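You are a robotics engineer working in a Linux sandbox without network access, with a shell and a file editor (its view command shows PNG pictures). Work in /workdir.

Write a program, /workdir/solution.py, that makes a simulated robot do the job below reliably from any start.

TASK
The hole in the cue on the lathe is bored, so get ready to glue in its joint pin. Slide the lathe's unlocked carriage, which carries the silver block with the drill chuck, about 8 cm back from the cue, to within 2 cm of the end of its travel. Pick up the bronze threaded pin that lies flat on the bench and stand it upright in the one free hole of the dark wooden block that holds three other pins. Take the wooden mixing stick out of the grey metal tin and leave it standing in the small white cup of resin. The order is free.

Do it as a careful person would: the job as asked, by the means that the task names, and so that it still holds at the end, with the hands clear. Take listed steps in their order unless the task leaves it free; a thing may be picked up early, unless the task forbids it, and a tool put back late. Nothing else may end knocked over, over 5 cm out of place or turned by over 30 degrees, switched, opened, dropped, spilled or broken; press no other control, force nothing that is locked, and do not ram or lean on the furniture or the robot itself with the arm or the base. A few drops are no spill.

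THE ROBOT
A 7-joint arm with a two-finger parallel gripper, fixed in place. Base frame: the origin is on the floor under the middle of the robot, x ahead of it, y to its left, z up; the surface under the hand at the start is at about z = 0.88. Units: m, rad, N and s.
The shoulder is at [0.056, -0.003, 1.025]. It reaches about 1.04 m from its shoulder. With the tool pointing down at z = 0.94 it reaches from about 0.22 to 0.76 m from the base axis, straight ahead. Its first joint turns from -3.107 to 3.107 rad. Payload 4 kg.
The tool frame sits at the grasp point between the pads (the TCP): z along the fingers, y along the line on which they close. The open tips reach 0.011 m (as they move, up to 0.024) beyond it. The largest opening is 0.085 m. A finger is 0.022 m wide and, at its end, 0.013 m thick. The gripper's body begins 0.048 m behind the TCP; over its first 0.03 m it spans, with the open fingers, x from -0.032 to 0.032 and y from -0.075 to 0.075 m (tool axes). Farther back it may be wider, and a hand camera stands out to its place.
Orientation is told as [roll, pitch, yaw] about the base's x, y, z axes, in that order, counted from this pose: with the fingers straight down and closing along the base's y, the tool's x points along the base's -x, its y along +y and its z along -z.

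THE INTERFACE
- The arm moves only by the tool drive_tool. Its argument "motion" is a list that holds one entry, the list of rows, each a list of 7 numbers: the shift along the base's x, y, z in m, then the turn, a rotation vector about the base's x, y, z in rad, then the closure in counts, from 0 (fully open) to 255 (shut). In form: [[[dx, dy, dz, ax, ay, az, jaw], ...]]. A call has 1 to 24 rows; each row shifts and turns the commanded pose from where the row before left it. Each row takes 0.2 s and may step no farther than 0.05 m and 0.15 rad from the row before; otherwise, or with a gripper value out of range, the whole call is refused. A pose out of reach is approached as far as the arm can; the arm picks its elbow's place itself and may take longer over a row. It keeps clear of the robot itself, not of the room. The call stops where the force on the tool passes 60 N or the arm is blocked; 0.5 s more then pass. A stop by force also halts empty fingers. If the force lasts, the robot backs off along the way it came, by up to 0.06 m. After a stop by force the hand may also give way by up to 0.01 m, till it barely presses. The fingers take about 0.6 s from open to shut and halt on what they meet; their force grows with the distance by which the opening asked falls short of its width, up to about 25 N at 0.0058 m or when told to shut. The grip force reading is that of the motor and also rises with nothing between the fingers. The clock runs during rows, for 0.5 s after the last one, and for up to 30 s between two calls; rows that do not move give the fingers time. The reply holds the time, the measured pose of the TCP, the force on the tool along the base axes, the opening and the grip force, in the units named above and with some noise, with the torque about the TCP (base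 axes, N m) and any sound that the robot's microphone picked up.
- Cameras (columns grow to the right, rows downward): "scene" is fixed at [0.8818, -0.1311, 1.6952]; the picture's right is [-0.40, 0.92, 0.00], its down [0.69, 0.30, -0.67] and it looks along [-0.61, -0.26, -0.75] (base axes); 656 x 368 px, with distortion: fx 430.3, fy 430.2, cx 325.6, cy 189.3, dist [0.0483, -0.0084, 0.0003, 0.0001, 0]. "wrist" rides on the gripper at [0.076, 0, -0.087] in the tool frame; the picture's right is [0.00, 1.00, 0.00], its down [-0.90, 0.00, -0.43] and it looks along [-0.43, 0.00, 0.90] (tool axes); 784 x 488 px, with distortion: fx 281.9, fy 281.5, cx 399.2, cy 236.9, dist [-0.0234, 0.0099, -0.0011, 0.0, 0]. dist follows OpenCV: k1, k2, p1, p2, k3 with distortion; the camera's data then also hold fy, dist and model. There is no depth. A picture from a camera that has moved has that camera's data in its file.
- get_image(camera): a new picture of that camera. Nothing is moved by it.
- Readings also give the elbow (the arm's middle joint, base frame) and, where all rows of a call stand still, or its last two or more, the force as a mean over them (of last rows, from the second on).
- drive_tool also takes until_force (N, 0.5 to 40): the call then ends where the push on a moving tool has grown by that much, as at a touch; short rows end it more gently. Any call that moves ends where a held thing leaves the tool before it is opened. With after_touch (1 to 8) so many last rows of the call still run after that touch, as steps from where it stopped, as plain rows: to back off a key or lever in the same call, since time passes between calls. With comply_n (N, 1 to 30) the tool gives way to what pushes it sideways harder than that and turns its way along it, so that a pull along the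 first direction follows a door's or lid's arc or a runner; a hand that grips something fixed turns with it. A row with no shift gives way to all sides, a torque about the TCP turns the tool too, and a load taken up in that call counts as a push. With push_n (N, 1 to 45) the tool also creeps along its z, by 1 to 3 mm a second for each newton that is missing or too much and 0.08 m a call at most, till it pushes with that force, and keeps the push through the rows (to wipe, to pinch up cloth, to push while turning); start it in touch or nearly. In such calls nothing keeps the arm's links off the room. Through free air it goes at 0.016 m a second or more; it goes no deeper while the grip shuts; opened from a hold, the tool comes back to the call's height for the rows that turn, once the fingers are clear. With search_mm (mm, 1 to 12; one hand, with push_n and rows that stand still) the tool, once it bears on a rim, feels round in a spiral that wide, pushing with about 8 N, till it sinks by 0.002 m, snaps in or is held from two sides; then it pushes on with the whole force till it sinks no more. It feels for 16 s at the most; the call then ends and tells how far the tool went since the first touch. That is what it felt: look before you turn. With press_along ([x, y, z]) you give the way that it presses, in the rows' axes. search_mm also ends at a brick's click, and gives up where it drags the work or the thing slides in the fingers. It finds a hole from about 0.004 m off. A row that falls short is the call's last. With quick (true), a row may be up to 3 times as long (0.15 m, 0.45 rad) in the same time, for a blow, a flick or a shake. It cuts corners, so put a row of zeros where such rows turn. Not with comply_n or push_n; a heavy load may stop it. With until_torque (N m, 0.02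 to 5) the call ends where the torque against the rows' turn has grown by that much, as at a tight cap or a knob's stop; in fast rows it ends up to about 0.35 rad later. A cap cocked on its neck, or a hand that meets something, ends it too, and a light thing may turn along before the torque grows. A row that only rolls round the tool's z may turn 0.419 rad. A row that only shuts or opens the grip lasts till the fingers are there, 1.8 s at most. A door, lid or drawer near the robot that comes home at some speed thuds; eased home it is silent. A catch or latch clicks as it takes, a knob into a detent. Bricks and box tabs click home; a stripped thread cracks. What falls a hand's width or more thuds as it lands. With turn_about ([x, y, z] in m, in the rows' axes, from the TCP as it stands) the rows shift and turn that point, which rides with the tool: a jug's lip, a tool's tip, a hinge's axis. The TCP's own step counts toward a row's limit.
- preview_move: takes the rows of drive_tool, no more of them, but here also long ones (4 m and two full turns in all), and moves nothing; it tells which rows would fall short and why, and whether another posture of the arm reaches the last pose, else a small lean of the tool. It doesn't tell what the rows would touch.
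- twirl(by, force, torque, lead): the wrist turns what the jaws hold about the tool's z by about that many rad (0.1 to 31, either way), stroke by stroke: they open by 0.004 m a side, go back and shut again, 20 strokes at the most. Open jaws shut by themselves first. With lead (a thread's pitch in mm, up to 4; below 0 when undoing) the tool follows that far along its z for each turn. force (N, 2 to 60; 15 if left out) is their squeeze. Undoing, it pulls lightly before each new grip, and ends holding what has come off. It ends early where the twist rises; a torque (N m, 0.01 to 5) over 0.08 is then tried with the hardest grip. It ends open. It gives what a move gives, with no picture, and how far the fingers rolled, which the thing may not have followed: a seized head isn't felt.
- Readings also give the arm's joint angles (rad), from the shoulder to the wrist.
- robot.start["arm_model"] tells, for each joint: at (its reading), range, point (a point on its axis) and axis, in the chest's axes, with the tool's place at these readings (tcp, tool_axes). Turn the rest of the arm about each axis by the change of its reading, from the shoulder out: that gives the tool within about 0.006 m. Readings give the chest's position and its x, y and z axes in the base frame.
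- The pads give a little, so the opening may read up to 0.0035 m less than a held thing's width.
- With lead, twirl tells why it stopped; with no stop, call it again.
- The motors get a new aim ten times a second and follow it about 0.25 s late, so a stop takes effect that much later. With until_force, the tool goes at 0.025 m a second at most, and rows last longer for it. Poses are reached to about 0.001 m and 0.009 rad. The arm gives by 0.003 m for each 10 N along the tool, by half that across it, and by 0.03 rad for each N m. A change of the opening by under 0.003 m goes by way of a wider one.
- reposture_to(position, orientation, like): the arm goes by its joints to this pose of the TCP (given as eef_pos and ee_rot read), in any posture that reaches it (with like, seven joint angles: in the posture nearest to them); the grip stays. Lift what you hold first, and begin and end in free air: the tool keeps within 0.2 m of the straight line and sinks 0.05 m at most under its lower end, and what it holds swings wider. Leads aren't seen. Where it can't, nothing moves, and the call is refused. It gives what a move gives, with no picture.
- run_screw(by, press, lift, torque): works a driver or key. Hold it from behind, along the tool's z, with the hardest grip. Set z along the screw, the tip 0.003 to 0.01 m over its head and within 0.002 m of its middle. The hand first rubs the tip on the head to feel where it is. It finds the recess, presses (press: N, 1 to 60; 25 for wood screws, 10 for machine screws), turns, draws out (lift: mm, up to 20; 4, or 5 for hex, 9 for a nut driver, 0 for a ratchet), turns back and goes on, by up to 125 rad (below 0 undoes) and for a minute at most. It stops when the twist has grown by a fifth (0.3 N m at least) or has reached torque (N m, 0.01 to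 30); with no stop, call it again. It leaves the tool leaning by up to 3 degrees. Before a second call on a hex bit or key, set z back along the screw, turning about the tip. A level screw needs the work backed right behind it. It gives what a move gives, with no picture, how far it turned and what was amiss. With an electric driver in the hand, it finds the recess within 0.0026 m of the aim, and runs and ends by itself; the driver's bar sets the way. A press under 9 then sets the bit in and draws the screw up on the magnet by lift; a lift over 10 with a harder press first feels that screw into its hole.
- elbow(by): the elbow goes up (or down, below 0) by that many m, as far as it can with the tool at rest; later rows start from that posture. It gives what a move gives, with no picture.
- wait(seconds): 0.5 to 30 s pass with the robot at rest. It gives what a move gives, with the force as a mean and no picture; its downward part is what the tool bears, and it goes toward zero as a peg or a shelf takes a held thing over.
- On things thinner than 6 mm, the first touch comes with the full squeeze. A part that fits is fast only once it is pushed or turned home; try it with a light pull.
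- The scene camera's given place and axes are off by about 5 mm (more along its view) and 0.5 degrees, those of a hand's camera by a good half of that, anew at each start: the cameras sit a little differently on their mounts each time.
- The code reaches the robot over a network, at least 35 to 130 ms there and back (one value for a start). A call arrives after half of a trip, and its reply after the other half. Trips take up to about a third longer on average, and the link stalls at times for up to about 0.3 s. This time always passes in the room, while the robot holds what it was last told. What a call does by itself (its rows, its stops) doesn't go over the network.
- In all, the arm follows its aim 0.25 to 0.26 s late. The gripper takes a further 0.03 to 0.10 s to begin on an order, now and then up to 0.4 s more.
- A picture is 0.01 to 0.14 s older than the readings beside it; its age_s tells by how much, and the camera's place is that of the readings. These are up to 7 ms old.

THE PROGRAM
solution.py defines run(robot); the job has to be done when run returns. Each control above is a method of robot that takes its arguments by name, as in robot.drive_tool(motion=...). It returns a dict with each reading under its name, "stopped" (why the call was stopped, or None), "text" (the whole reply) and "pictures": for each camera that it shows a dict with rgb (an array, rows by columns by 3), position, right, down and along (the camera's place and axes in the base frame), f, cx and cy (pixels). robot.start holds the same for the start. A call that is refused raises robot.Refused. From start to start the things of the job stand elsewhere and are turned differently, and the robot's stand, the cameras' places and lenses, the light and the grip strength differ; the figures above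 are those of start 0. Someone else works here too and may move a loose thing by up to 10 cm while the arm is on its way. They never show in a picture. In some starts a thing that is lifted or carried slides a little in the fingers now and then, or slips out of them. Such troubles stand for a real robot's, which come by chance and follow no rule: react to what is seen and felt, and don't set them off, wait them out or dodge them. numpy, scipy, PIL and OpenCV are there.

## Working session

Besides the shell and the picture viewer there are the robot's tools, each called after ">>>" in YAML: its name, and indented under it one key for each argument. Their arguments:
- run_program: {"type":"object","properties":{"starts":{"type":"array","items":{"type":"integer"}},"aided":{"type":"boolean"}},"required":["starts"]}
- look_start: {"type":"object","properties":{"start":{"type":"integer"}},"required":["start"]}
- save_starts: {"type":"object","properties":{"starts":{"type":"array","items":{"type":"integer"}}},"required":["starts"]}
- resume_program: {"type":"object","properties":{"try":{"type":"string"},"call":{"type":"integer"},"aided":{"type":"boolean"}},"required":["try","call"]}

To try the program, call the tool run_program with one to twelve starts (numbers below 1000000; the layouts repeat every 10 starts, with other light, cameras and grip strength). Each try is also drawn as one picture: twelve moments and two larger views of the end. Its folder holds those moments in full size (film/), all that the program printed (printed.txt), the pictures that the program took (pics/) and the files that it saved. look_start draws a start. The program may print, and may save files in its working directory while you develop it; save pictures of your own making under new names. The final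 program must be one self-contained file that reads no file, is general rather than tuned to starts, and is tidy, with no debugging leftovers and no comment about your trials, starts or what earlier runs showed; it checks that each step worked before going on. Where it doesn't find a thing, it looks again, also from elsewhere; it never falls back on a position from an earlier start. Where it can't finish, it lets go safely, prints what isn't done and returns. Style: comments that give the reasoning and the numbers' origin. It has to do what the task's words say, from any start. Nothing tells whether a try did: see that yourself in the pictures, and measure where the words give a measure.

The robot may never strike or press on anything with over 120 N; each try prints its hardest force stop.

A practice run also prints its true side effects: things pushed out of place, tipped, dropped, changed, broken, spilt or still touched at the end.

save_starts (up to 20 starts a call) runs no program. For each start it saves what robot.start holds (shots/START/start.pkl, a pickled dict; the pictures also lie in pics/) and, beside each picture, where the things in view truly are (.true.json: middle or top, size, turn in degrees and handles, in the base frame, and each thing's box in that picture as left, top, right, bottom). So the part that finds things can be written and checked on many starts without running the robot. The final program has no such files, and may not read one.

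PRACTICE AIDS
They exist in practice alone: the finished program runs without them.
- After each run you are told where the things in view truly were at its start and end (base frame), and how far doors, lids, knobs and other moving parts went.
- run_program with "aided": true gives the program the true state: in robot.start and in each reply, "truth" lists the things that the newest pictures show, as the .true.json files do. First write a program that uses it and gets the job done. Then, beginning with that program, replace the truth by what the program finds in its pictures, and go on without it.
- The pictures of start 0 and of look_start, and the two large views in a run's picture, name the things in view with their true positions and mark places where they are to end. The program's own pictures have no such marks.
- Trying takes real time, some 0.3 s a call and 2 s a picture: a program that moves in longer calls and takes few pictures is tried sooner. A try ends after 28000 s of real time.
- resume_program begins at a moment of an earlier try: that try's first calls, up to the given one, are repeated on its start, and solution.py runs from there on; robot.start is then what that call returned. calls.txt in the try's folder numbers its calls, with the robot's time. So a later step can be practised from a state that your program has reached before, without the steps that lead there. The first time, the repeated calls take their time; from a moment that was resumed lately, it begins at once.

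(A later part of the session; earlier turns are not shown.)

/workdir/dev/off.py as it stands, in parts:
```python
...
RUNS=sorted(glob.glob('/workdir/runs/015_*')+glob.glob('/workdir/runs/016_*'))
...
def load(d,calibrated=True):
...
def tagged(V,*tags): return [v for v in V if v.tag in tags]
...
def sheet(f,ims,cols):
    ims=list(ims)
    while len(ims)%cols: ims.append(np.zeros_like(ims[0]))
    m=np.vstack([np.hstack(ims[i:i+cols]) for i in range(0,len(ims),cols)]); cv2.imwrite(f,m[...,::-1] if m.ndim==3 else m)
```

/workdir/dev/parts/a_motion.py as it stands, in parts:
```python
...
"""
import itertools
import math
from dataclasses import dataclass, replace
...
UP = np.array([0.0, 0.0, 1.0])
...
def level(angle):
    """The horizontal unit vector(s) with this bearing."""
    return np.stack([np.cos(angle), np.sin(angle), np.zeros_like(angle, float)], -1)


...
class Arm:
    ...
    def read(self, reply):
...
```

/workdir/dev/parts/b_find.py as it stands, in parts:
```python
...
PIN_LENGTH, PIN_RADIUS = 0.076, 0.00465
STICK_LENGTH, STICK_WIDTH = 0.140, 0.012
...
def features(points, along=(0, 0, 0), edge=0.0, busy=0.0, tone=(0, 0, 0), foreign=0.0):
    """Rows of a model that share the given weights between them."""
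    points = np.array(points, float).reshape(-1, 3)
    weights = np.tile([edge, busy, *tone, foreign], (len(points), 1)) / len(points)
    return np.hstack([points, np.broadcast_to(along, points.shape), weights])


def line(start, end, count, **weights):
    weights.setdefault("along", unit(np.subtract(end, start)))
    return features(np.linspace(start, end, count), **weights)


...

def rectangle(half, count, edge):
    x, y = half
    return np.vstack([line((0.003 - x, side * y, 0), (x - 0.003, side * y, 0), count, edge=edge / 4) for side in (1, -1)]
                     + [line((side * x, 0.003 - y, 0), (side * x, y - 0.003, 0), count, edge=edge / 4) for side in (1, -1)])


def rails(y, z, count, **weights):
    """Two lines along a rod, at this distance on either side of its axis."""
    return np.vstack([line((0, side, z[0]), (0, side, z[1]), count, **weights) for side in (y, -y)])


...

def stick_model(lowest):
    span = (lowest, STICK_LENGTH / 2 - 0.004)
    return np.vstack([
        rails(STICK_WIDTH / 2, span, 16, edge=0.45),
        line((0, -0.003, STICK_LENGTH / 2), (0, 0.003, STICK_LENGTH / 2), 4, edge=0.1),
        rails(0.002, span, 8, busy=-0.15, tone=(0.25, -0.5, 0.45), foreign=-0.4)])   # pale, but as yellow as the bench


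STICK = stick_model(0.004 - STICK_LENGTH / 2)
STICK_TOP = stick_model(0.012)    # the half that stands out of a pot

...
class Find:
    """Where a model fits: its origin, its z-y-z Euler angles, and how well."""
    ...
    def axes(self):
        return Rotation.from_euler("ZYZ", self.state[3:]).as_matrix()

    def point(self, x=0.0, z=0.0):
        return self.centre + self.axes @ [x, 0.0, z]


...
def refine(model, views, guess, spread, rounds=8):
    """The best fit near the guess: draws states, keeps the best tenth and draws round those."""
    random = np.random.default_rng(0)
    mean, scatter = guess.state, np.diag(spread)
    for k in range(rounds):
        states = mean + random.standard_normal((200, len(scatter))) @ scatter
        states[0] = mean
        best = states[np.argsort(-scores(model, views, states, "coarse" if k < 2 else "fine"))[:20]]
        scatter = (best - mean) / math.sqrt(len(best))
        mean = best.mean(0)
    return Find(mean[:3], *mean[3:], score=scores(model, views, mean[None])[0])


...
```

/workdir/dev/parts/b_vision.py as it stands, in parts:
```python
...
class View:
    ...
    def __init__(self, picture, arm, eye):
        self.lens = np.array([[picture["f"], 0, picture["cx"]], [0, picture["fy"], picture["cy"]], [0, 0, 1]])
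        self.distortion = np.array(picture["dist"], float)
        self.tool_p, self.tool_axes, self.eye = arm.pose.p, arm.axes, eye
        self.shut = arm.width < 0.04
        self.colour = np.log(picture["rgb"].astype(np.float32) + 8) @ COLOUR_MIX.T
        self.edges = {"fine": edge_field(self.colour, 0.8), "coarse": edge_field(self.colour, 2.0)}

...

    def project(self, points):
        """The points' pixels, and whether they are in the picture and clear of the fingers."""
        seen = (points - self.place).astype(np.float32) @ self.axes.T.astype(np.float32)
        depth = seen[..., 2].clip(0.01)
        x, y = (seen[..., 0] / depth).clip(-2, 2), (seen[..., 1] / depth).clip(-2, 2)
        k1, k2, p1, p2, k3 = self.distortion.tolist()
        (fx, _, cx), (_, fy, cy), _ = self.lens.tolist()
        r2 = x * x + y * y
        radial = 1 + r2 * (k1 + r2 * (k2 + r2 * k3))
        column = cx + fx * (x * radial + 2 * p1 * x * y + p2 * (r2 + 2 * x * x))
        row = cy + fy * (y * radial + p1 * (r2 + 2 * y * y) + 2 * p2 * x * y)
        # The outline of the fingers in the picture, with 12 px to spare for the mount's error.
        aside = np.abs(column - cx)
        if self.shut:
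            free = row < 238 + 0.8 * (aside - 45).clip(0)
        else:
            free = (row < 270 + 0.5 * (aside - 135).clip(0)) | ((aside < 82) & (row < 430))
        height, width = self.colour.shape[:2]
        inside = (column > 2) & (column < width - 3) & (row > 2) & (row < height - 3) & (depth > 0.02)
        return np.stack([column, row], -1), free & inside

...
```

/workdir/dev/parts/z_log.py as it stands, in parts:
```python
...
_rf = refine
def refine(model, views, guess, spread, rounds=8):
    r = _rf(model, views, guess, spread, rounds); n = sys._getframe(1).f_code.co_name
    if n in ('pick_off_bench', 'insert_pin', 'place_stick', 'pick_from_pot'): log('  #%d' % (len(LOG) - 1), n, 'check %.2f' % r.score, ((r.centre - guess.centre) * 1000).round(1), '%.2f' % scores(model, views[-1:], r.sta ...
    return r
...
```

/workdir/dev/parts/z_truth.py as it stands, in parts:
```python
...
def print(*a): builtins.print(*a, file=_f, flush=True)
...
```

View /workdir/dev/m1.png

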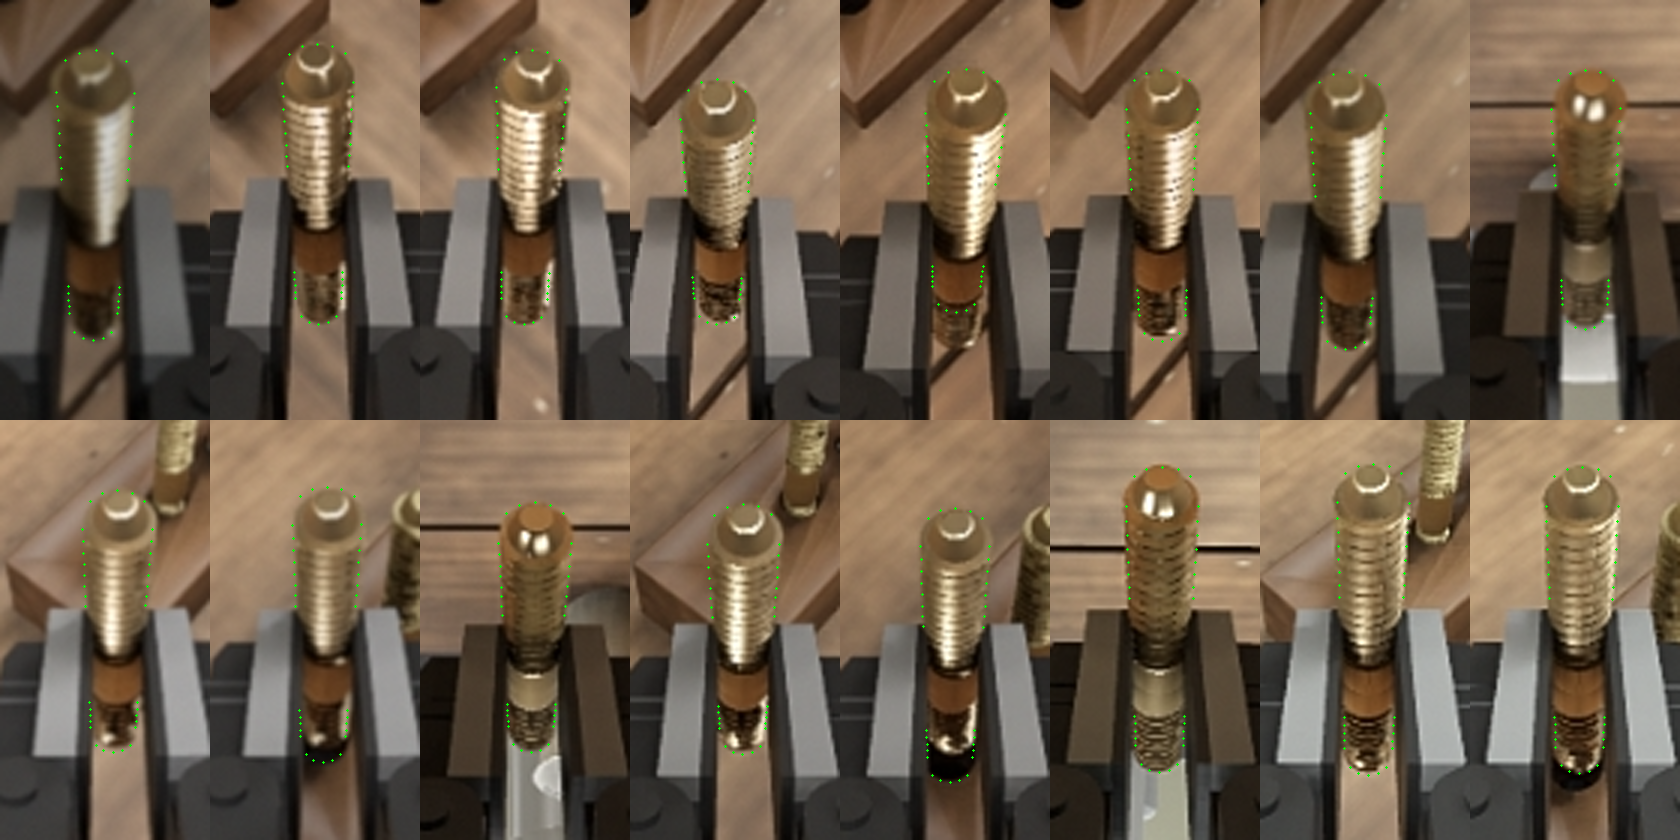

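```bash
cd /workdir; python - <<'E'
p='dev/parts/b_vision.py'; s=open(p).read()
s=s.replace('''        self.shut = arm.width < 0.04
''','''        self.fingers = "shut" if arm.width < 0.04 else "open"
''').replace('''        if self.shut:
            free = row < 238 + 0.8 * (aside - 45).clip(0)
        else:
            free = (row < 270 + 0.5 * (aside - 135).clip(0)) | ((aside < 82) & (row < 430))
''','''        free = True
        if self.fingers == "shut":
            free = row < 238 + 0.8 * (aside - 45).clip(0)
        elif self.fingers == "open":
            free = (row < 270 + 0.5 * (aside - 135).clip(0)) | ((aside < 82) & (row < 430))
''').replace('''    def project(self, points):''','''    def of_hand(self):
        """The same picture in the tool frame, for what is between the fingers."""
        view = copy.copy(self)
        view.tool_p, view.tool_axes, view.fingers = np.zeros(3), np.eye(3), None
        return view

    def project(self, points):''')
open(p,'w').write(s)
p='dev/parts/a_motion.py'; s=open(p).read()
s=s.replace("import itertools\n","import copy\nimport itertools\n"); open(p,'w').write(s)
p='dev/parts/b_find.py'; s=open(p).read()
s=s.replace('''def rectangle(half''','''def arc(z, radius, middle, **weights):
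    angles = middle + np.radians([-50, -25, 0, 25, 50])
    return features(z * UP + radius * level(angles), along=level(angles + math.pi / 2), **weights)


def rectangle(half''')
s=s.replace('''def stick_model''','''# In the fingers the pin is seen from over its domed end, and x points to the camera's side.
HELD_PIN = np.vstack([
    arc(0.0342, PIN_RADIUS, math.pi, edge=0.5), arc(0.040, PIN_RADIUS, math.pi, busy=-0.2),
    arc(-0.038, 0.0044, 0.0, edge=0.4), arc(-0.048, 0.003, 0.0, busy=-0.2),
    rails(0.0045, (0.012, 0.032), 8, edge=0.25), rails(0.0044, (-0.036, -0.024), 5, edge=0.1),
    line((0.0046, 0, -0.035), (0.0046, 0, -0.021), 5, busy=0.5),                 # thread
    line((0.0046, 0, -0.012), (0.0046, 0, -0.006), 3, busy=-0.5),                # shank
    line((0.0046, 0, 0.001), (0.0046, 0, 0.028), 8, busy=0.4)])                  # thread


def stick_model''')
s=s.replace('''STICK_TOP = ''','''HELD_STICK = np.vstack([
    rails(STICK_WIDTH / 2, (-0.068, 0.0), 12, edge=0.3),
    line((0, -0.004, -STICK_LENGTH / 2), (0, 0.004, -STICK_LENGTH / 2), 5, edge=0.4),
    line((-0.001, -0.004, STICK_LENGTH / 2), (-0.001, 0.004, STICK_LENGTH / 2), 5, edge=0.3),
    rails(0.002, (-0.062, 0.055), 14, busy=-0.3, tone=(0.1, -0.2, 0.2))])
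STICK_TOP = ''')
s=s.replace('''    mean, scatter = guess.state, np.diag(spread)
    for k in range(rounds):
        states = mean + random.standard_normal((200, len(scatter))) @ scatter
''','''    mean, scatter = guess.state, np.diag(spread) if np.ndim(spread) == 1 else np.array(spread)
    for k in range(rounds):
        states = mean + random.standard_normal((draws, len(scatter))) @ scatter
''').replace("def refine(model, views, guess, spread, rounds=8):","def refine(model, views, guess, spread, rounds=8, draws=200):").replace("keeps the best tenth and","keeps the best twenty and")
open(p,'w').write(s)
p='dev/parts/z_log.py'; s=open(p).read()
s=s.replace("def refine(model, views, guess, spread, rounds=8):\n    r = _rf(model, views, guess, spread, rounds)","def refine(model, views, guess, spread, *a, **k):\n    r = _rf(model, views, guess, spread, *a, **k)")
open(p,'w').write(s)
E
cat > dev/t16.py <<'E'
import sys,copy; sys.path.insert(0,'dev')
from off import *
def fit(v,model,grip,angle,reach,L,ds=0,da=0):
    angle+=da; reach+=ds; D=np.array([-math.sin(angle),0,math.cos(angle)]); N=np.array([D[2],0,-D[0]]); lever=reach-L/2
    spread=[[*(0.005*D),0,0,0],[*(0.1*lever*N),0,0.1,0],[0,0.0005,0,0,0,0],[0,0,0,0.015,0,0]]
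    return refine(model,[v.of_hand()],Find(grip+lever*D,0,math.pi-angle),spread,8,2000)
ims=[]; which=sys.argv[1]
for d in sorted(glob.glob('runs/01[89]_*'))+RUNS:
    eye,V=load(d); out=[]
    for v in tagged(V,*(('insert_pin','preinsert') if which=='pin' else ('place_stick','precup'))):
        if which=='pin': h=v.hold or dict(grip=np.array([0.0087,0,0.0195]),angle=radians(60)); model,L,reach=HELD_PIN,PIN_LENGTH,0.045
        else: h=v.hold or dict(grip=np.array([0,0,0.012]),angle=radians(50)); model,L,reach=HELD_STICK,STICK_LENGTH,0.118
        D=np.array([-math.sin(h['angle']),0,math.cos(h['angle'])]); N=np.array([D[2],0,-D[0]])
        for ds,da in ((0.008,0),(-0.008,0.1),(0,0.2),(0,-0.2),(0,0)):
            f=fit(v,model,h['grip'],h['angle'],reach,L,ds,da); e=(f.point(z=-L/2)-h['grip']-reach*D)*1000
            out.append('%.2f %.1f,%.1f,%.1f'%(f.score,e@D,e@N,e[1]))
        out.append('%.0f'%np.degrees(h['angle']))
        px=v.of_hand().project(model[model[:,6]>0,:3]@f.axes.T+f.centre)[0]; y0=200 if which=='pin' else 230; im=cv2.resize(v.rgb[y0:y0+140,365:435],None,fx=3,fy=3,interpolation=2)
        for x,y in px: cv2.circle(im,(int((x-365+.5)*3),int((y-y0+.5)*3)),1,(0,255,0),-1)
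        ims.append(im)
    print(d[-2:],' | '.join(out))
sheet('dev/m1.png',ims[:12],6)
E
python dev/t16.py pin; python dev/t16.py stick
```

```text
30 1.21 -0.4,-0.5,-0.3 | 1.21 -1.2,-0.9,-0.2 | 1.22 -0.2,-0.4,-0.3 | 1.21 -0.4,-0.5,-0.3 | 1.22 -0.3,-0.5,-0.3 | 60
31 1.19 -0.9,-0.8,0.4 | 1.19 -1.6,-1.1,0.4 | 1.20 -0.8,-0.8,0.4 | 1.19 -1.0,-0.8,0.4 | 1.19 -1.0,-0.9,0.4 | 60 | 1.18 0.6,-0.7,-0.2 | 1.17 -0.4,-1.1,-0.2 | 1.18 0.5,-0.7,-0.2 | 1.18 1.0,-0.5,-0.2 | 1.18 0.6,-0.7,-0.2 | 60
32 1.14 0.4,2.8,-0.2 | 1.12 -2.2,1.8,-0.1 | 1.14 -0.2,2.5,-0.2 | 1.14 -0.4,2.4,-0.2 | 1.14 -0.3,2.5,-0.2 | 60
33 0.99 -0.4,3.4,0.6 | 1.03 -3.1,2.4,0.5 | 1.03 0.1,0.6,-0.3 | 1.01 -1.9,2.9,0.6 | 1.00 -1.3,3.1,0.6 | 60
36 1.22 0.5,-0.4,-0.7 | 1.21 -0.6,-0.8,-0.7 | 1.22 0.5,-0.4,-0.7 | 1.23 0.9,-0.3,-0.7 | 1.22 0.7,-0.4,-0.7 | 60
39 1.18 0.9,-0.1,-0.9 | 1.17 -0.5,-0.6,-0.8 | 1.18 0.7,-0.1,-0.9 | 1.18 1.4,0.1,-0.9 | 1.18 0.9,-0.1,-0.9 | 60
22 1.10 -1.6,-0.1,0.8 | 1.09 -2.5,-0.5,0.8 | 1.11 -1.2,0.0,0.8 | 1.10 -2.3,-0.4,0.8 | 1.11 -1.6,-0.1,0.8 | 60
26 1.06 -4.4,5.5,0.4 | 1.08 -7.6,4.3,0.3 | 1.06 -4.4,5.6,0.4 | 1.08 -8.7,3.9,0.3 | 1.07 -5.8,5.0,0.4 | 60
23 1.16 -3.0,-4.4,-0.3 | 1.17 -2.3,-4.2,-0.4 | 1.17 -1.7,-4.0,-0.4 | 1.16 -2.9,-4.4,-0.3 | 1.17 -2.1,-4.1,-0.4 | 60
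24 1.18 -2.0,0.2,-0.4 | 1.16 -3.2,-0.2,-0.4 | 1.19 -1.5,0.3,-0.4 | 1.16 -3.1,-0.2,-0.4 | 1.18 -2.1,0.2,-0.4 | 60
27 0.97 6.7,9.3,1.1 | 0.93 -1.8,-0.7,0.8 | 0.96 -0.5,-0.3,0.8 | 0.85 -5.3,2.9,0.8 | 0.86 -3.6,3.5,0.8 | 60
28 1.10 -2.0,0.4,0.6 | 1.08 -3.1,-0.0,0.5 | 1.10 -1.5,0.5,0.5 | 1.08 -3.1,-0.0,0.5 | 1.10 -2.0,0.4,0.5 | 60
29 0.97 -2.3,3.5,0.3 | 1.12 -2.0,-0.3,0.4 | 1.13 -0.6,0.2,0.4 | 0.98 -4.5,2.4,0.4 | 0.97 -3.3,3.2,0.3 | 60
30 0.96 8.8,2.0,0.0 | 0.97 2.9,1.3,0.0 | 0.96 4.6,1.5,-0.0 | 0.85 3.1,1.3,0.1 | 0.96 8.2,1.9,0.0 | 50
31 1.01 6.1,-0.4,-0.1 | 1.02 2.4,-0.9,-0.3 | 1.02 3.7,-0.7,-0.3 | 0.96 18.6,1.1,-0.3 | 1.01 6.2,-0.4,-0.3 | 50
32 0.68 2.2,-0.2,0.6 | 0.63 17.3,-1.9,0.4 | 0.68 -3.7,0.2,0.6 | 0.68 1.1,-0.1,0.6 | 0.68 2.1,-0.2,0.6 | 30
33 1.07 6.1,-0.5,-0.0 | 1.08 2.0,-1.0,-0.1 | 1.08 3.5,-0.8,0.0 | 1.00 -6.7,-1.9,-0.2 | 1.07 6.2,-0.5,0.0 | 50
36 1.01 2.8,3.6,-0.1 | 1.02 -1.8,3.1,-0.1 | 1.01 1.2,3.4,-0.2 | 1.01 3.0,3.6,-0.2 | 1.01 1.9,3.5,-0.2 | 50
39 
22 
26 0.84 3.3,21.0,-0.6 | 0.87 -15.1,25.9,1.6 | 0.39 -11.1,-49.1,2.7 | 0.84 -7.7,18.6,-0.4 | 0.85 -2.6,19.8,-0.5 | 50
23 0.86 7.6,0.0,-0.1 | 0.85 3.0,-0.5,-0.2 | 0.85 4.3,-0.3,-0.1 | 0.80 3.2,-0.5,-0.5 | 0.86 7.6,0.0,-0.1 | 50
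24 0.88 11.1,0.1,-0.0 | 0.90 4.7,-0.6,-0.1 | 0.90 5.7,-0.5,-0.0 | 0.69 2.4,-0.7,-0.1 | 0.88 11.0,0.1,-0.0 | 50
27 1.09 12.9,-0.3,1.0 | 1.15 21.6,0.6,1.3 | 1.10 6.8,-0.9,0.8 | 0.87 23.1,0.7,1.4 | 1.09 12.9,-0.3,1.0 | 50
28 0.92 2.0,23.3,1.5 | 0.93 -12.3,20.9,-1.3 | 0.47 -7.7,-34.3,-3.1 | 0.90 48.1,31.6,1.7 | 0.93 -6.0,22.0,-1.6 | 50
29 1.09 8.8,0.8,-0.0 | 1.10 3.3,0.1,0.0 | 1.10 4.7,0.2,0.0 | 0.97 7.9,0.6,0.1 | 1.09 8.7,0.7,-0.0 | 50
```

View /workdir/dev/m1.png

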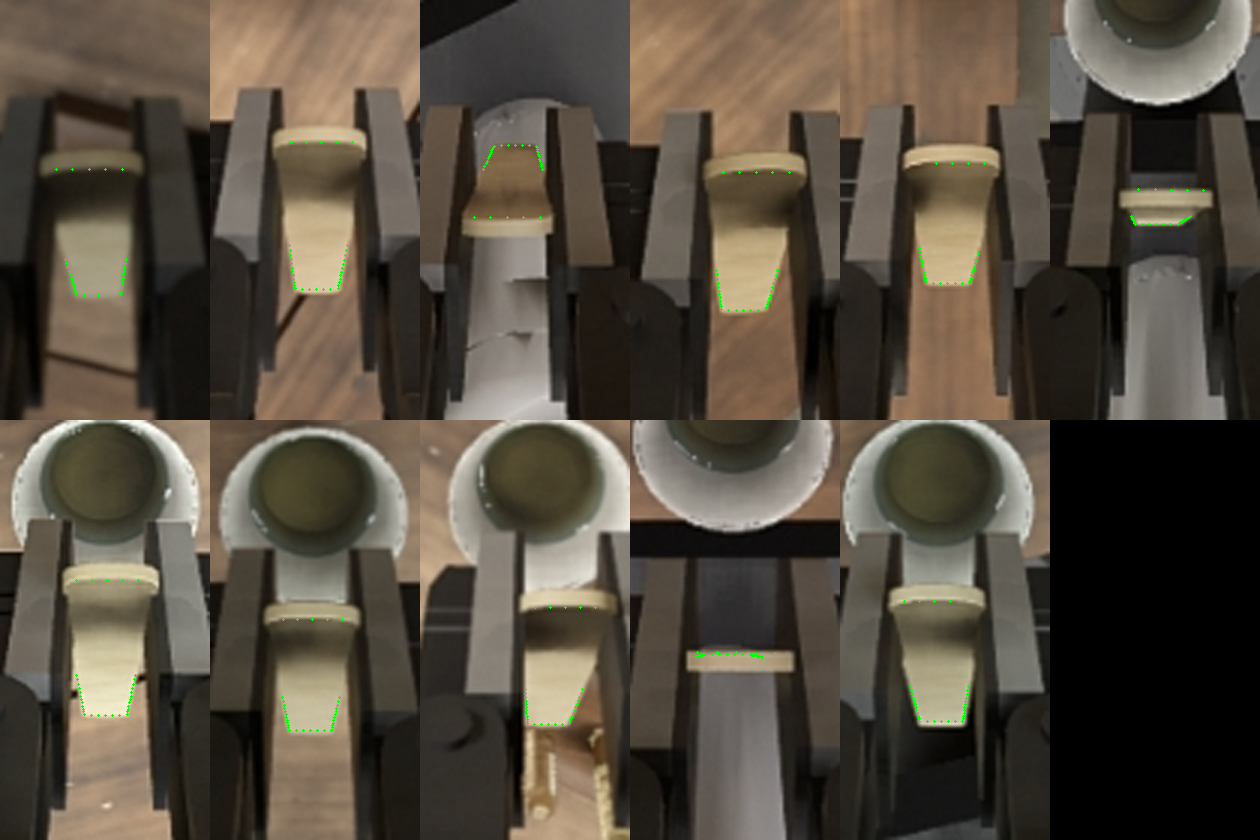

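```bash
cd /workdir; wc -l dev/parts/*; cat dev/parts/a_motion.py
```

```text
  298 dev/parts/a_motion.py
  293 dev/parts/b_find.py
   29 dev/parts/b_stub.py
  160 dev/parts/b_vision.py
  326 dev/parts/c_job.py
  127 dev/parts/c_scout.py
  257 dev/parts/old_c_job.py
    9 dev/parts/z_dbg.py
   95 dev/parts/z_log.py
   70 dev/parts/z_truth.py
 1664 total
"""Get ready to glue the joint pin into a cue.

Three steps: stand the bronze pin in the free hole of the pin block, slide the
lathe's carriage back, and move the mixing stick from its tin into the resin cup.
Everything is found in the hand camera's pictures, looked at again just before it
is touched, and checked afterwards. Units are m, rad and N, in the base frame.
"""
import copy
import itertools
import math
from dataclasses import dataclass, replace
from math import radians

import cv2
import numpy as np
from scipy.optimize import least_squares
from scipy.spatial.transform import Rotation

UP = np.array([0.0, 0.0, 1.0])
BENCH = 0.88                      # height of the bench top, from the task


class Setback(Exception):
    """A step did not go as expected; the job looks again and starts it anew."""


# ------------------------------------------------------------------ geometry

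def level(angle):
    """The horizontal unit vector(s) with this bearing."""
    return np.stack([np.cos(angle), np.sin(angle), np.zeros_like(angle, float)], -1)


def bearing(vector):
    return math.atan2(vector[1], vector[0])


def unit(vector):
    return vector / np.linalg.norm(vector, axis=-1, keepdims=True)


def wrap(angle):
    return (angle + math.pi) % math.tau - math.pi


def at_height(point, z):
    return np.array([point[0], point[1], z])


def apart(a, b):
    """Horizontal distance."""
    return math.hypot(a[0] - b[0], a[1] - b[1])


@dataclass
class Pose:
    """A tool pose whose fingers close along a level line.

    yaw is the bearing of the hand's camera side. A positive tilt swings the
    fingers that way, so that the camera rides on top.
    """
    p: np.ndarray
    yaw: float
    tilt: float

    @property
    def axes(self):
        ahead, c, s = level(self.yaw), math.cos(self.tilt), math.sin(self.tilt)
        return np.column_stack([c * ahead + s * UP, -level(self.yaw + math.pi / 2), s * ahead - c * UP])

    @classmethod
    def placing(cls, tool_point, target, yaw, tilt):
        """The pose that brings a point of the tool frame to the target."""
        return cls(target - cls(target, yaw, tilt).axes @ tool_point, yaw, tilt)

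    def shifted(self, shift):
        return replace(self, p=self.p + shift)

    def back(self, distance):
        return self.shifted(-distance * self.axes[:, 2])


@dataclass
class Solid:
    """An obstacle: an upright box with rounded corners that stands on the bench."""
    centre: np.ndarray
    top: float
    radius: float = 0.0
    half: tuple = (0.0, 0.0)
    yaw: float = 0.0

    def gap(self, points):
        offset = points - self.centre
        along = np.abs(offset @ level(self.yaw)) - self.half[0]
        across = np.abs(offset @ level(self.yaw + math.pi / 2)) - self.half[1]
        side = np.hypot(along.clip(0), across.clip(0)) + np.maximum(along, across).clip(None, 0) - self.radius
        above = points[:, 2] - self.top
        return (np.hypot(side.clip(0), above.clip(0)) + np.maximum(side, above).clip(None, 0)).min()


# ------------------------------------------------------------------- the arm

# Link lengths and joint limits as robot.start["arm_model"] gives them.
SHOULDER = np.array([0.06, 0.0, 1.025])
UPPER_ARM, FOREARM, HAND = 0.421, 0.314, 0.310
ELBOW_LIMIT, WRIST_LIMIT, ROLL_LIMIT = 2.53, 2.04, 3.05
MAST_HEAD = np.array([-0.02, 0.16, 1.525])   # on the robot's own stand
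TOOL_AT_ZERO = np.diag([-1.0, 1.0, -1.0])    # the tool's axes where ee_rot reads zero
OPEN = 0.085
FINGER_TIP = 0.024                # how far nearly shut fingers reach beyond the TCP
FINGER_HALF = 0.011               # half of a finger's width


def box_points(x, y, z, spacing):
    """A grid of points that fills the box with these (low, high) bounds."""
    ticks = [np.linspace(a, b, math.ceil((b - a) / spacing) + 1) for a, b in (x, y, z)]
    return np.stack(np.meshgrid(*ticks), -1).reshape(-1, 3)


# The hand's shape in the tool frame: the body as the task gives it, the rest
# measured in the scene camera's pictures.
HAND_BODY = np.vstack([
    box_points((-0.032, 0.032), (-0.040, 0.040), (-0.100, -0.048), 0.017),   # palm
    box_points((-0.018, 0.018), (-0.075, 0.075), (-0.100, -0.040), 0.018),   # knuckles
    box_points((0.066, 0.092), (-0.013, 0.013), (-0.122, -0.085), 0.013),    # camera
    box_points((-0.056, 0.066), (-0.030, 0.030), (-0.125, -0.100), 0.025),   # its mount
    box_points((0.037, 0.080), (-0.046, 0.046), (-0.175, -0.135), 0.024),    # sensor module
    box_points((-0.042, 0.042), (-0.042, 0.042), (-0.360, -0.125), 0.030),   # wrist
])


def finger_points(opening):
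    pad = box_points((-FINGER_HALF, FINGER_HALF), (0.0, 0.013), (-0.015, FINGER_TIP), 0.008)
    link = box_points((-0.013, 0.013), (0.0, 0.028), (-0.040, -0.020), 0.014)
    finger = np.vstack([pad, link]) + [0.0, opening / 2, 0.0]
    return np.vstack([finger, finger * [1, -1, 1]])


def wrist_offset(pose):
    return pose.p - HAND * pose.axes[:, 2] - SHOULDER


def relative_yaw(pose):
    """The yaw against the arm's own bearing: about what the last joint reads."""
    return wrap(pose.yaw - bearing(wrist_offset(pose)))


def joint_margin(pose):
    """How far (rad) the arm is from the limits of its posture, with the elbow up."""
    wrist = wrist_offset(pose)
    span = np.linalg.norm(wrist)
    cos_elbow = (span ** 2 - UPPER_ARM ** 2 - FOREARM ** 2) / (2 * UPPER_ARM * FOREARM)
    if abs(cos_elbow) >= 1:
        return -1.0
    elbow = math.acos(cos_elbow)
    slope = math.asin(wrist[2] / span) - math.asin(UPPER_ARM * math.sin(elbow) / span)
    forearm = math.cos(slope) * level(bearing(wrist)) + math.sin(slope) * UP
    bend = math.acos(np.clip(forearm @ pose.axes[:, 2], -1, 1))
    to_head = MAST_HEAD - SHOULDER - wrist
    head_gap = np.linalg.norm(to_head - np.clip(to_head @ forearm, -FOREARM, 0) * forearm)
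    return min(elbow - 0.25,                       # the last 0.25 rad of stretching gain only 6 mm
               ELBOW_LIMIT - elbow,
               WRIST_LIMIT - bend,
               ROLL_LIMIT - abs(relative_yaw(pose)),
               math.pi / 2 + 0.3 - slope - elbow,  # an upper arm that leans back flips the shoulder
               8 * (head_gap - 0.135))             # the forearm meets the mast's head at 0.135 m


def between(start, goal, step, turn):
    """Poses from start to goal, round the base and never through the last joint's dead zone."""
    first, last = start.p - SHOULDER, goal.p - SHOULDER
    swing = wrap(bearing(last) - bearing(first))
    spin = (relative_yaw(goal) - relative_yaw(start)
            + wrap(bearing(wrist_offset(goal)) - bearing(wrist_offset(start))))
    near, far = math.hypot(*first[:2]), math.hypot(*last[:2])
    length = math.hypot(swing * max(near, far), far - near, last[2] - first[2])
    count = math.ceil(max(length / step, math.hypot(spin, goal.tilt - start.tilt) / turn, 1))
    return [Pose(SHOULDER + (near + t * (far - near)) * level(bearing(first) + t * swing)
                 + (first[2] + t * (last[2] - first[2])) * UP,
                 start.yaw + t * spin, start.tilt + t * (goal.tilt - start.tilt))
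            for t in np.arange(1, count + 1) / count]


class Arm:
    """Moves the tool and keeps the newest readings."""

    def __init__(self, robot):
        self.robot = robot
        self.jaw = 0
        self.read(robot.start)

    def read(self, reply):
        self.axes = Rotation.from_euler("xyz", reply["ee_rot"]).as_matrix() @ TOOL_AT_ZERO
        yaw = math.atan2(self.axes[0, 1], -self.axes[1, 1])
        fingers = self.axes[:, 2]
        self.pose = Pose(np.array(reply["eef_pos"]), yaw, math.atan2(fingers @ level(yaw), -fingers[2]))
        self.elbow = np.array(reply["elbow"])
        self.width = reply["width"]
        self.twisted = abs(reply["joint angles"][2]) > 1      # the upper arm has rolled over
        return reply["stopped"] or ("out of reach" if "out of reach" in reply["text"] else None)

    def drive(self, rows, **options):
        rows = [[*map(float, row), self.jaw] for row in rows]
        return self.read(self.robot.drive_tool(motion=[rows], **options))

    def rest(self, seconds=0.5):
        self.read(self.robot.wait(seconds=seconds))

    def follow(self, poses, **options):
        """Drives through the poses. Returns why that stopped early, or None."""
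        points = [self.pose.p] + [pose.p for pose in poses]
        frames = [self.axes] + [pose.axes for pose in poses]
        rows = [[*(points[i + 1] - points[i]), *Rotation.from_matrix(frames[i + 1] @ frames[i].T).as_rotvec()]
                for i in range(len(poses))]
        for first in range(0, len(rows), 24):
            stopped = self.drive(rows[first:first + 24], **options)
            if stopped:
                return stopped
        return None

    def line(self, goal, step=0.015, **options):
        """A straight move. Returns why it stopped early, or None."""
        start = self.pose
        shift, spin, dip = goal.p - start.p, wrap(goal.yaw - start.yaw), goal.tilt - start.tilt
        count = math.ceil(max(np.linalg.norm(shift) / step, math.hypot(spin, dip) / 0.08, 1))
        return self.follow([Pose(start.p + t * shift, start.yaw + t * spin, start.tilt + t * dip)
                            for t in np.arange(1, count + 1) / count], **options)

    def settle(self, goal, tolerance=0.0006):
        """Friction in the joints leaves a mm or more after a move; small moves take that out."""
        for _ in range(4):
            if np.linalg.norm(goal.p - self.pose.p) < tolerance:
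                break
            self.line(goal)

    def raise_elbow(self):
        """The arm lets its elbow drift sideways, but joint_margin counts on it being up."""
        if abs((self.elbow - SHOULDER) @ level(bearing(wrist_offset(self.pose)) + math.pi / 2)) > 0.05:
            self.read(self.robot.elbow(by=0.15))

    def unwind(self, goal):
        """Goes from free air to the goal by the joints, into the plain elbow-up posture."""
        self.read(self.robot.reposture_to(
            position=goal.p.tolist(),
            orientation=Rotation.from_matrix(goal.axes @ TOOL_AT_ZERO).as_euler("xyz").tolist(),
            like=[bearing(wrist_offset(goal)), 0.2, 0.0, 1.3, 0.0, 1.5, relative_yaw(goal)]))

    def set_jaws(self, opening):
        self.jaw = round(255 * (1 - opening / OPEN))
        self.drive([[0.0] * 6])


# ------------------------------------------------------------ keeping clear

class Space:
    """What the hand has to keep clear of, and moves that do so."""

    def __init__(self, arm):
        self.arm = arm
        self.solids = {}              # name of a thing -> its solids
        self.load = np.zeros((0, 3))  # points of the thing in the hand, tool frame

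    def cost(self, pose, opening, ignore=(), low=False):
        """0 for an easy pose, 1 or more for a tight one, 100 or more for an impossible one.

        Low poses bring the fingers down to their work. In all others the whole
        hand stays above the small things on the bench that have no solids.
        """
        axes = pose.axes
        body = HAND_BODY @ axes.T + pose.p
        fingers = np.vstack([finger_points(opening)] + ([] if low else [self.load])) @ axes.T + pose.p
        hand = np.vstack([body, fingers])
        gap = min([solid.gap(hand) for name, solids in self.solids.items() if name not in ignore
                   for solid in solids] + [body[:, 2].min() - BENCH])
        margin = joint_margin(pose)
        # Sanding blocks, pads and tins of wax stand up to 45 mm high.
        clutter = BENCH + 0.05 - (body if low else hand)[:, 2].min()
        return (max(0.0, 1 - gap / 0.025) ** 2 + max(0.0, 1 - margin / 0.3) ** 2 + max(0.0, clutter / 0.02)
                + 100 * max(0.0, (gap < 0.002) - gap / 0.01 * (gap < 0)) + 100 * (margin < 0.02))

    def travel(self, goal):
        """Goes to the goal through free air: straight, or else over whatever is in the way."""
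        arm, start = self.arm, self.arm.pose
        step, turn = (0.025, 0.08) if len(self.load) else (0.04, 0.12)
        highest = max(start.p[2], goal.p[2])
        ways = [[start, goal]] + [
            [start, replace(start, p=at_height(start.p, z)), replace(goal, p=at_height(goal.p, z)), goal]
            for z in highest + np.array([0.0, 0.03, 0.06, 0.10, 0.15])]
        best = None
        for rank, way in enumerate(ways):
            poses = [pose for a, b in zip(way, way[1:]) for pose in between(a, b, step, turn)]
            cost = max(self.cost(pose, arm.width) for pose in poses) + 0.03 * rank
            if best is None or cost < best[0]:
                best = cost, poses
        stopped = arm.follow(best[1])
        if stopped:
            raise Setback(f"a move stopped: {stopped}")
        arm.raise_elbow()
```

```bash
cd /workdir; cat dev/parts/b_vision.py
```

```text
# -------------------------------------------------------------- the pictures

# The hand camera in the tool frame, as the task gives it: place, then right, down and along.
CAMERA_PLACE = np.array([0.076, 0.0, -0.0873])
CAMERA_AXES = np.array([[0.0, 1.0, 0.0], [-0.9026, 0.0, -0.4305], [-0.4305, 0.0, 0.9026]])
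# Log RGB -> brightness, redness, yellowness. Colour counts double: wood, cork,
# stick and bronze differ more in it than in brightness.
COLOUR_MIX = np.array([[0.3, 0.5, 0.2], [2.0, -2.0, 0.0], [0.0, 1.0, -1.0]], np.float32)
TONE_STEP = np.array([0.8, 0.35, 0.25], np.float32)   # about the bench's difference from white
EDGE_STEP = 0.04                  # log brightness per pixel of an edge that counts half


def blur(image, sigma):
    return cv2.GaussianBlur(image, (0, 0), sigma)


def edge_field(colour, sigma):
    """Edge strength (0 to 1) times the cosine and the sine of twice the edge's direction, and alone."""
    smooth = blur(colour, sigma)
    dx, dy = (cv2.Scharr(smooth, cv2.CV_32F, *order, scale=sigma / 32) for order in ((1, 0), (0, 1)))
    xx, xy, yy = (blur((a * b).sum(-1), 0.7) for a, b in ((dx, dx), (dx, dy), (dy, dy)))
    steepness = np.sqrt(xx + yy) + 1e-6
    return np.dstack([yy - xx, -2 * xy, xx + yy]) / (steepness * (steepness + EDGE_STEP))[..., None]


class View:
    """A picture of the hand camera with the tool's pose at that moment."""

    def __init__(self, picture, arm, eye):
        self.lens = np.array([[picture["f"], 0, picture["cx"]], [0, picture["fy"], picture["cy"]], [0, 0, 1]])
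        self.distortion = np.array(picture["dist"], float)
        self.tool_p, self.tool_axes, self.eye = arm.pose.p, arm.axes, eye
        self.fingers = "shut" if arm.width < 0.04 else "open"
        self.colour = np.log(picture["rgb"].astype(np.float32) + 8) @ COLOUR_MIX.T
        self.edges = {"fine": edge_field(self.colour, 0.8), "coarse": edge_field(self.colour, 2.0)}

    @property
    def place(self):
        return self.tool_p + self.tool_axes @ (CAMERA_PLACE + self.eye.mount[:3])

    @property
    def axes(self):
        return Rotation.from_rotvec(self.eye.mount[3:]).as_matrix() @ CAMERA_AXES @ self.tool_axes.T

    def of_hand(self):
        """The same picture in the tool frame, for what is between the fingers."""
        view = copy.copy(self)
        view.tool_p, view.tool_axes, view.fingers = np.zeros(3), np.eye(3), None
        return view

    def project(self, points):
        """The points' pixels, and whether they are in the picture and clear of the fingers."""
        seen = (points - self.place).astype(np.float32) @ self.axes.T.astype(np.float32)
        depth = seen[..., 2].clip(0.01)
        x, y = (seen[..., 0] / depth).clip(-2, 2), (seen[..., 1] / depth).clip(-2, 2)
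        k1, k2, p1, p2, k3 = self.distortion.tolist()
        (fx, _, cx), (_, fy, cy), _ = self.lens.tolist()
        r2 = x * x + y * y
        radial = 1 + r2 * (k1 + r2 * (k2 + r2 * k3))
        column = cx + fx * (x * radial + 2 * p1 * x * y + p2 * (r2 + 2 * x * x))
        row = cy + fy * (y * radial + p1 * (r2 + 2 * y * y) + 2 * p2 * x * y)
        # The outline of the fingers in the picture, with 12 px to spare for the mount's error.
        aside = np.abs(column - cx)
        free = True
        if self.fingers == "shut":
            free = row < 238 + 0.8 * (aside - 45).clip(0)
        elif self.fingers == "open":
            free = (row < 270 + 0.5 * (aside - 135).clip(0)) | ((aside < 82) & (row < 430))
        height, width = self.colour.shape[:2]
        inside = (column > 2) & (column < width - 3) & (row > 2) & (row < height - 3) & (depth > 0.02)
        return np.stack([column, row], -1), free & inside

    def sample(self, image, points):
        """The image's values at an array of points (rows, columns, 3), and which are valid."""
        pixels, valid = self.project(points)
        return cv2.remap(image, pixels, None, cv2.INTER_LINEAR), valid

    def tones(self, colours):
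        """Colours as differences from the bench's (-1 to 1), and how foreign they are in all (0 to 1)."""
        tones = np.tanh((colours - self.eye.bench_colour) / TONE_STEP)
        return np.dstack([tones, (tones * tones).mean(-1)])

    def on_bench(self, pixels):
        flat = cv2.undistortPoints(pixels.astype(float)[:, None], self.lens, self.distortion)[:, 0]
        rays = np.column_stack([flat, np.ones(len(flat))]) @ self.axes
        return self.place + rays * ((BENCH - self.place[2]) / rays[:, 2:])


def level_grid(centre, reach, cell):
    """A square of points round the centre; x grows with the column and y with the row."""
    ticks = cell * np.arange(-round(reach / cell), round(reach / cell) + 1)
    x, y = np.meshgrid(ticks, ticks)
    return centre + np.dstack([x, y, np.zeros_like(x)])


def peak_offset(around):
    """The sub-pixel place of the peak of a 3 x 3 patch, or None if it is a ridge."""
    slope = np.array([around[1, 2] - around[1, 0], around[2, 1] - around[0, 1]]) / 2
    mixed = (around[2, 2] + around[0, 0] - around[0, 2] - around[2, 0]) / 4
    curve = -np.array([[around[1] @ [1, -2, 1], mixed], [mixed, around[:, 1] @ [1, -2, 1]]])
    return np.linalg.solve(curve, slope) if np.linalg.eigvalsh(curve)[0] > 0.015 else None


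def match_bench(views, centre):
    """Pixels that show the same patch of the bench's grain in two of the views."""
    cell, half, slack = 0.00125, 16, 8
    grid = level_grid(at_height(centre, BENCH), 0.3, cell)
    grain, usable = [], []
    for view in views:
        flat, valid = view.sample(view.colour[..., 0], grid)
        grain.append(blur(flat, 1.0) - blur(flat, 4.0))
        usable.append(cv2.erode(valid.astype(np.uint8), np.ones((2 * (half + slack) + 1,) * 2)))
    spots = range(half + slack, len(grid) - half - slack, 2 * half)
    matches = []
    for a, b in itertools.combinations(range(len(views)), 2):
        pairs = []
        for row, column in itertools.product(spots, spots):
            if usable[a][row, column] and usable[b][row, column]:
                patch, field = (grain[k][row - r:row + r + 1, column - r:column + r + 1]
                                for k, r in ((a, half), (b, half + slack)))
                likeness = cv2.matchTemplate(field, patch, cv2.TM_CCOEFF_NORMED)
                _, best, _, (x, y) = cv2.minMaxLoc(likeness)
                if best > 0.7 and 0 < min(x, y) and max(x, y) < 2 * slack:
                    offset = peak_offset(likeness[y - 1:y + 2, x - 1:x + 2])
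                    if offset is not None:
                        pairs.append([grid[row, column], grid[row, column] + cell * np.r_[offset + [x, y] - slack, 0]])
        if pairs:
            pairs = np.array(pairs)
            matches.append((views[a], views[a].project(pairs[:, 0])[0], views[b], views[b].project(pairs[:, 1])[0]))
    return matches


class Eye:
    """Takes pictures and knows how the camera really sits on the hand."""

    def __init__(self, arm):
        self.arm = arm
        self.mount = np.zeros(6)      # shift and turn against the given mount
        self.bench_colour = np.zeros(3, np.float32)

    def look(self):
        self.arm.rest()               # a picture is older than the readings, so stand still first
        return View(self.arm.robot.get_image(camera="wrist")["pictures"]["wrist"], self.arm, self)

    def calibrate(self, views, centre):
        """Finds the mount at which the bench's grain lies at the same place in all views.

        As given it is off by some 3 mm and 0.3 degrees; the pin has under 1 mm of play.
        """
        def misfit(mount):
            self.mount = mount
            gaps = [(a.on_bench(in_a) - b.on_bench(in_b))[:, :2].ravel() / 0.0003 for a, in_a, b, in_b in matches]
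            return np.concatenate(gaps + [mount / np.repeat([0.003, 0.006], 3)])

        matches = match_bench(views, centre)
        self.mount = least_squares(misfit, self.mount, loss="cauchy", x_scale=0.001, max_nfev=25).x
        samples = [view.sample(view.colour, level_grid(at_height(centre, BENCH), 0.15, 0.01)) for view in views]
        self.bench_colour = np.median(np.vstack([colours[valid] for colours, valid in samples]), axis=0)
```

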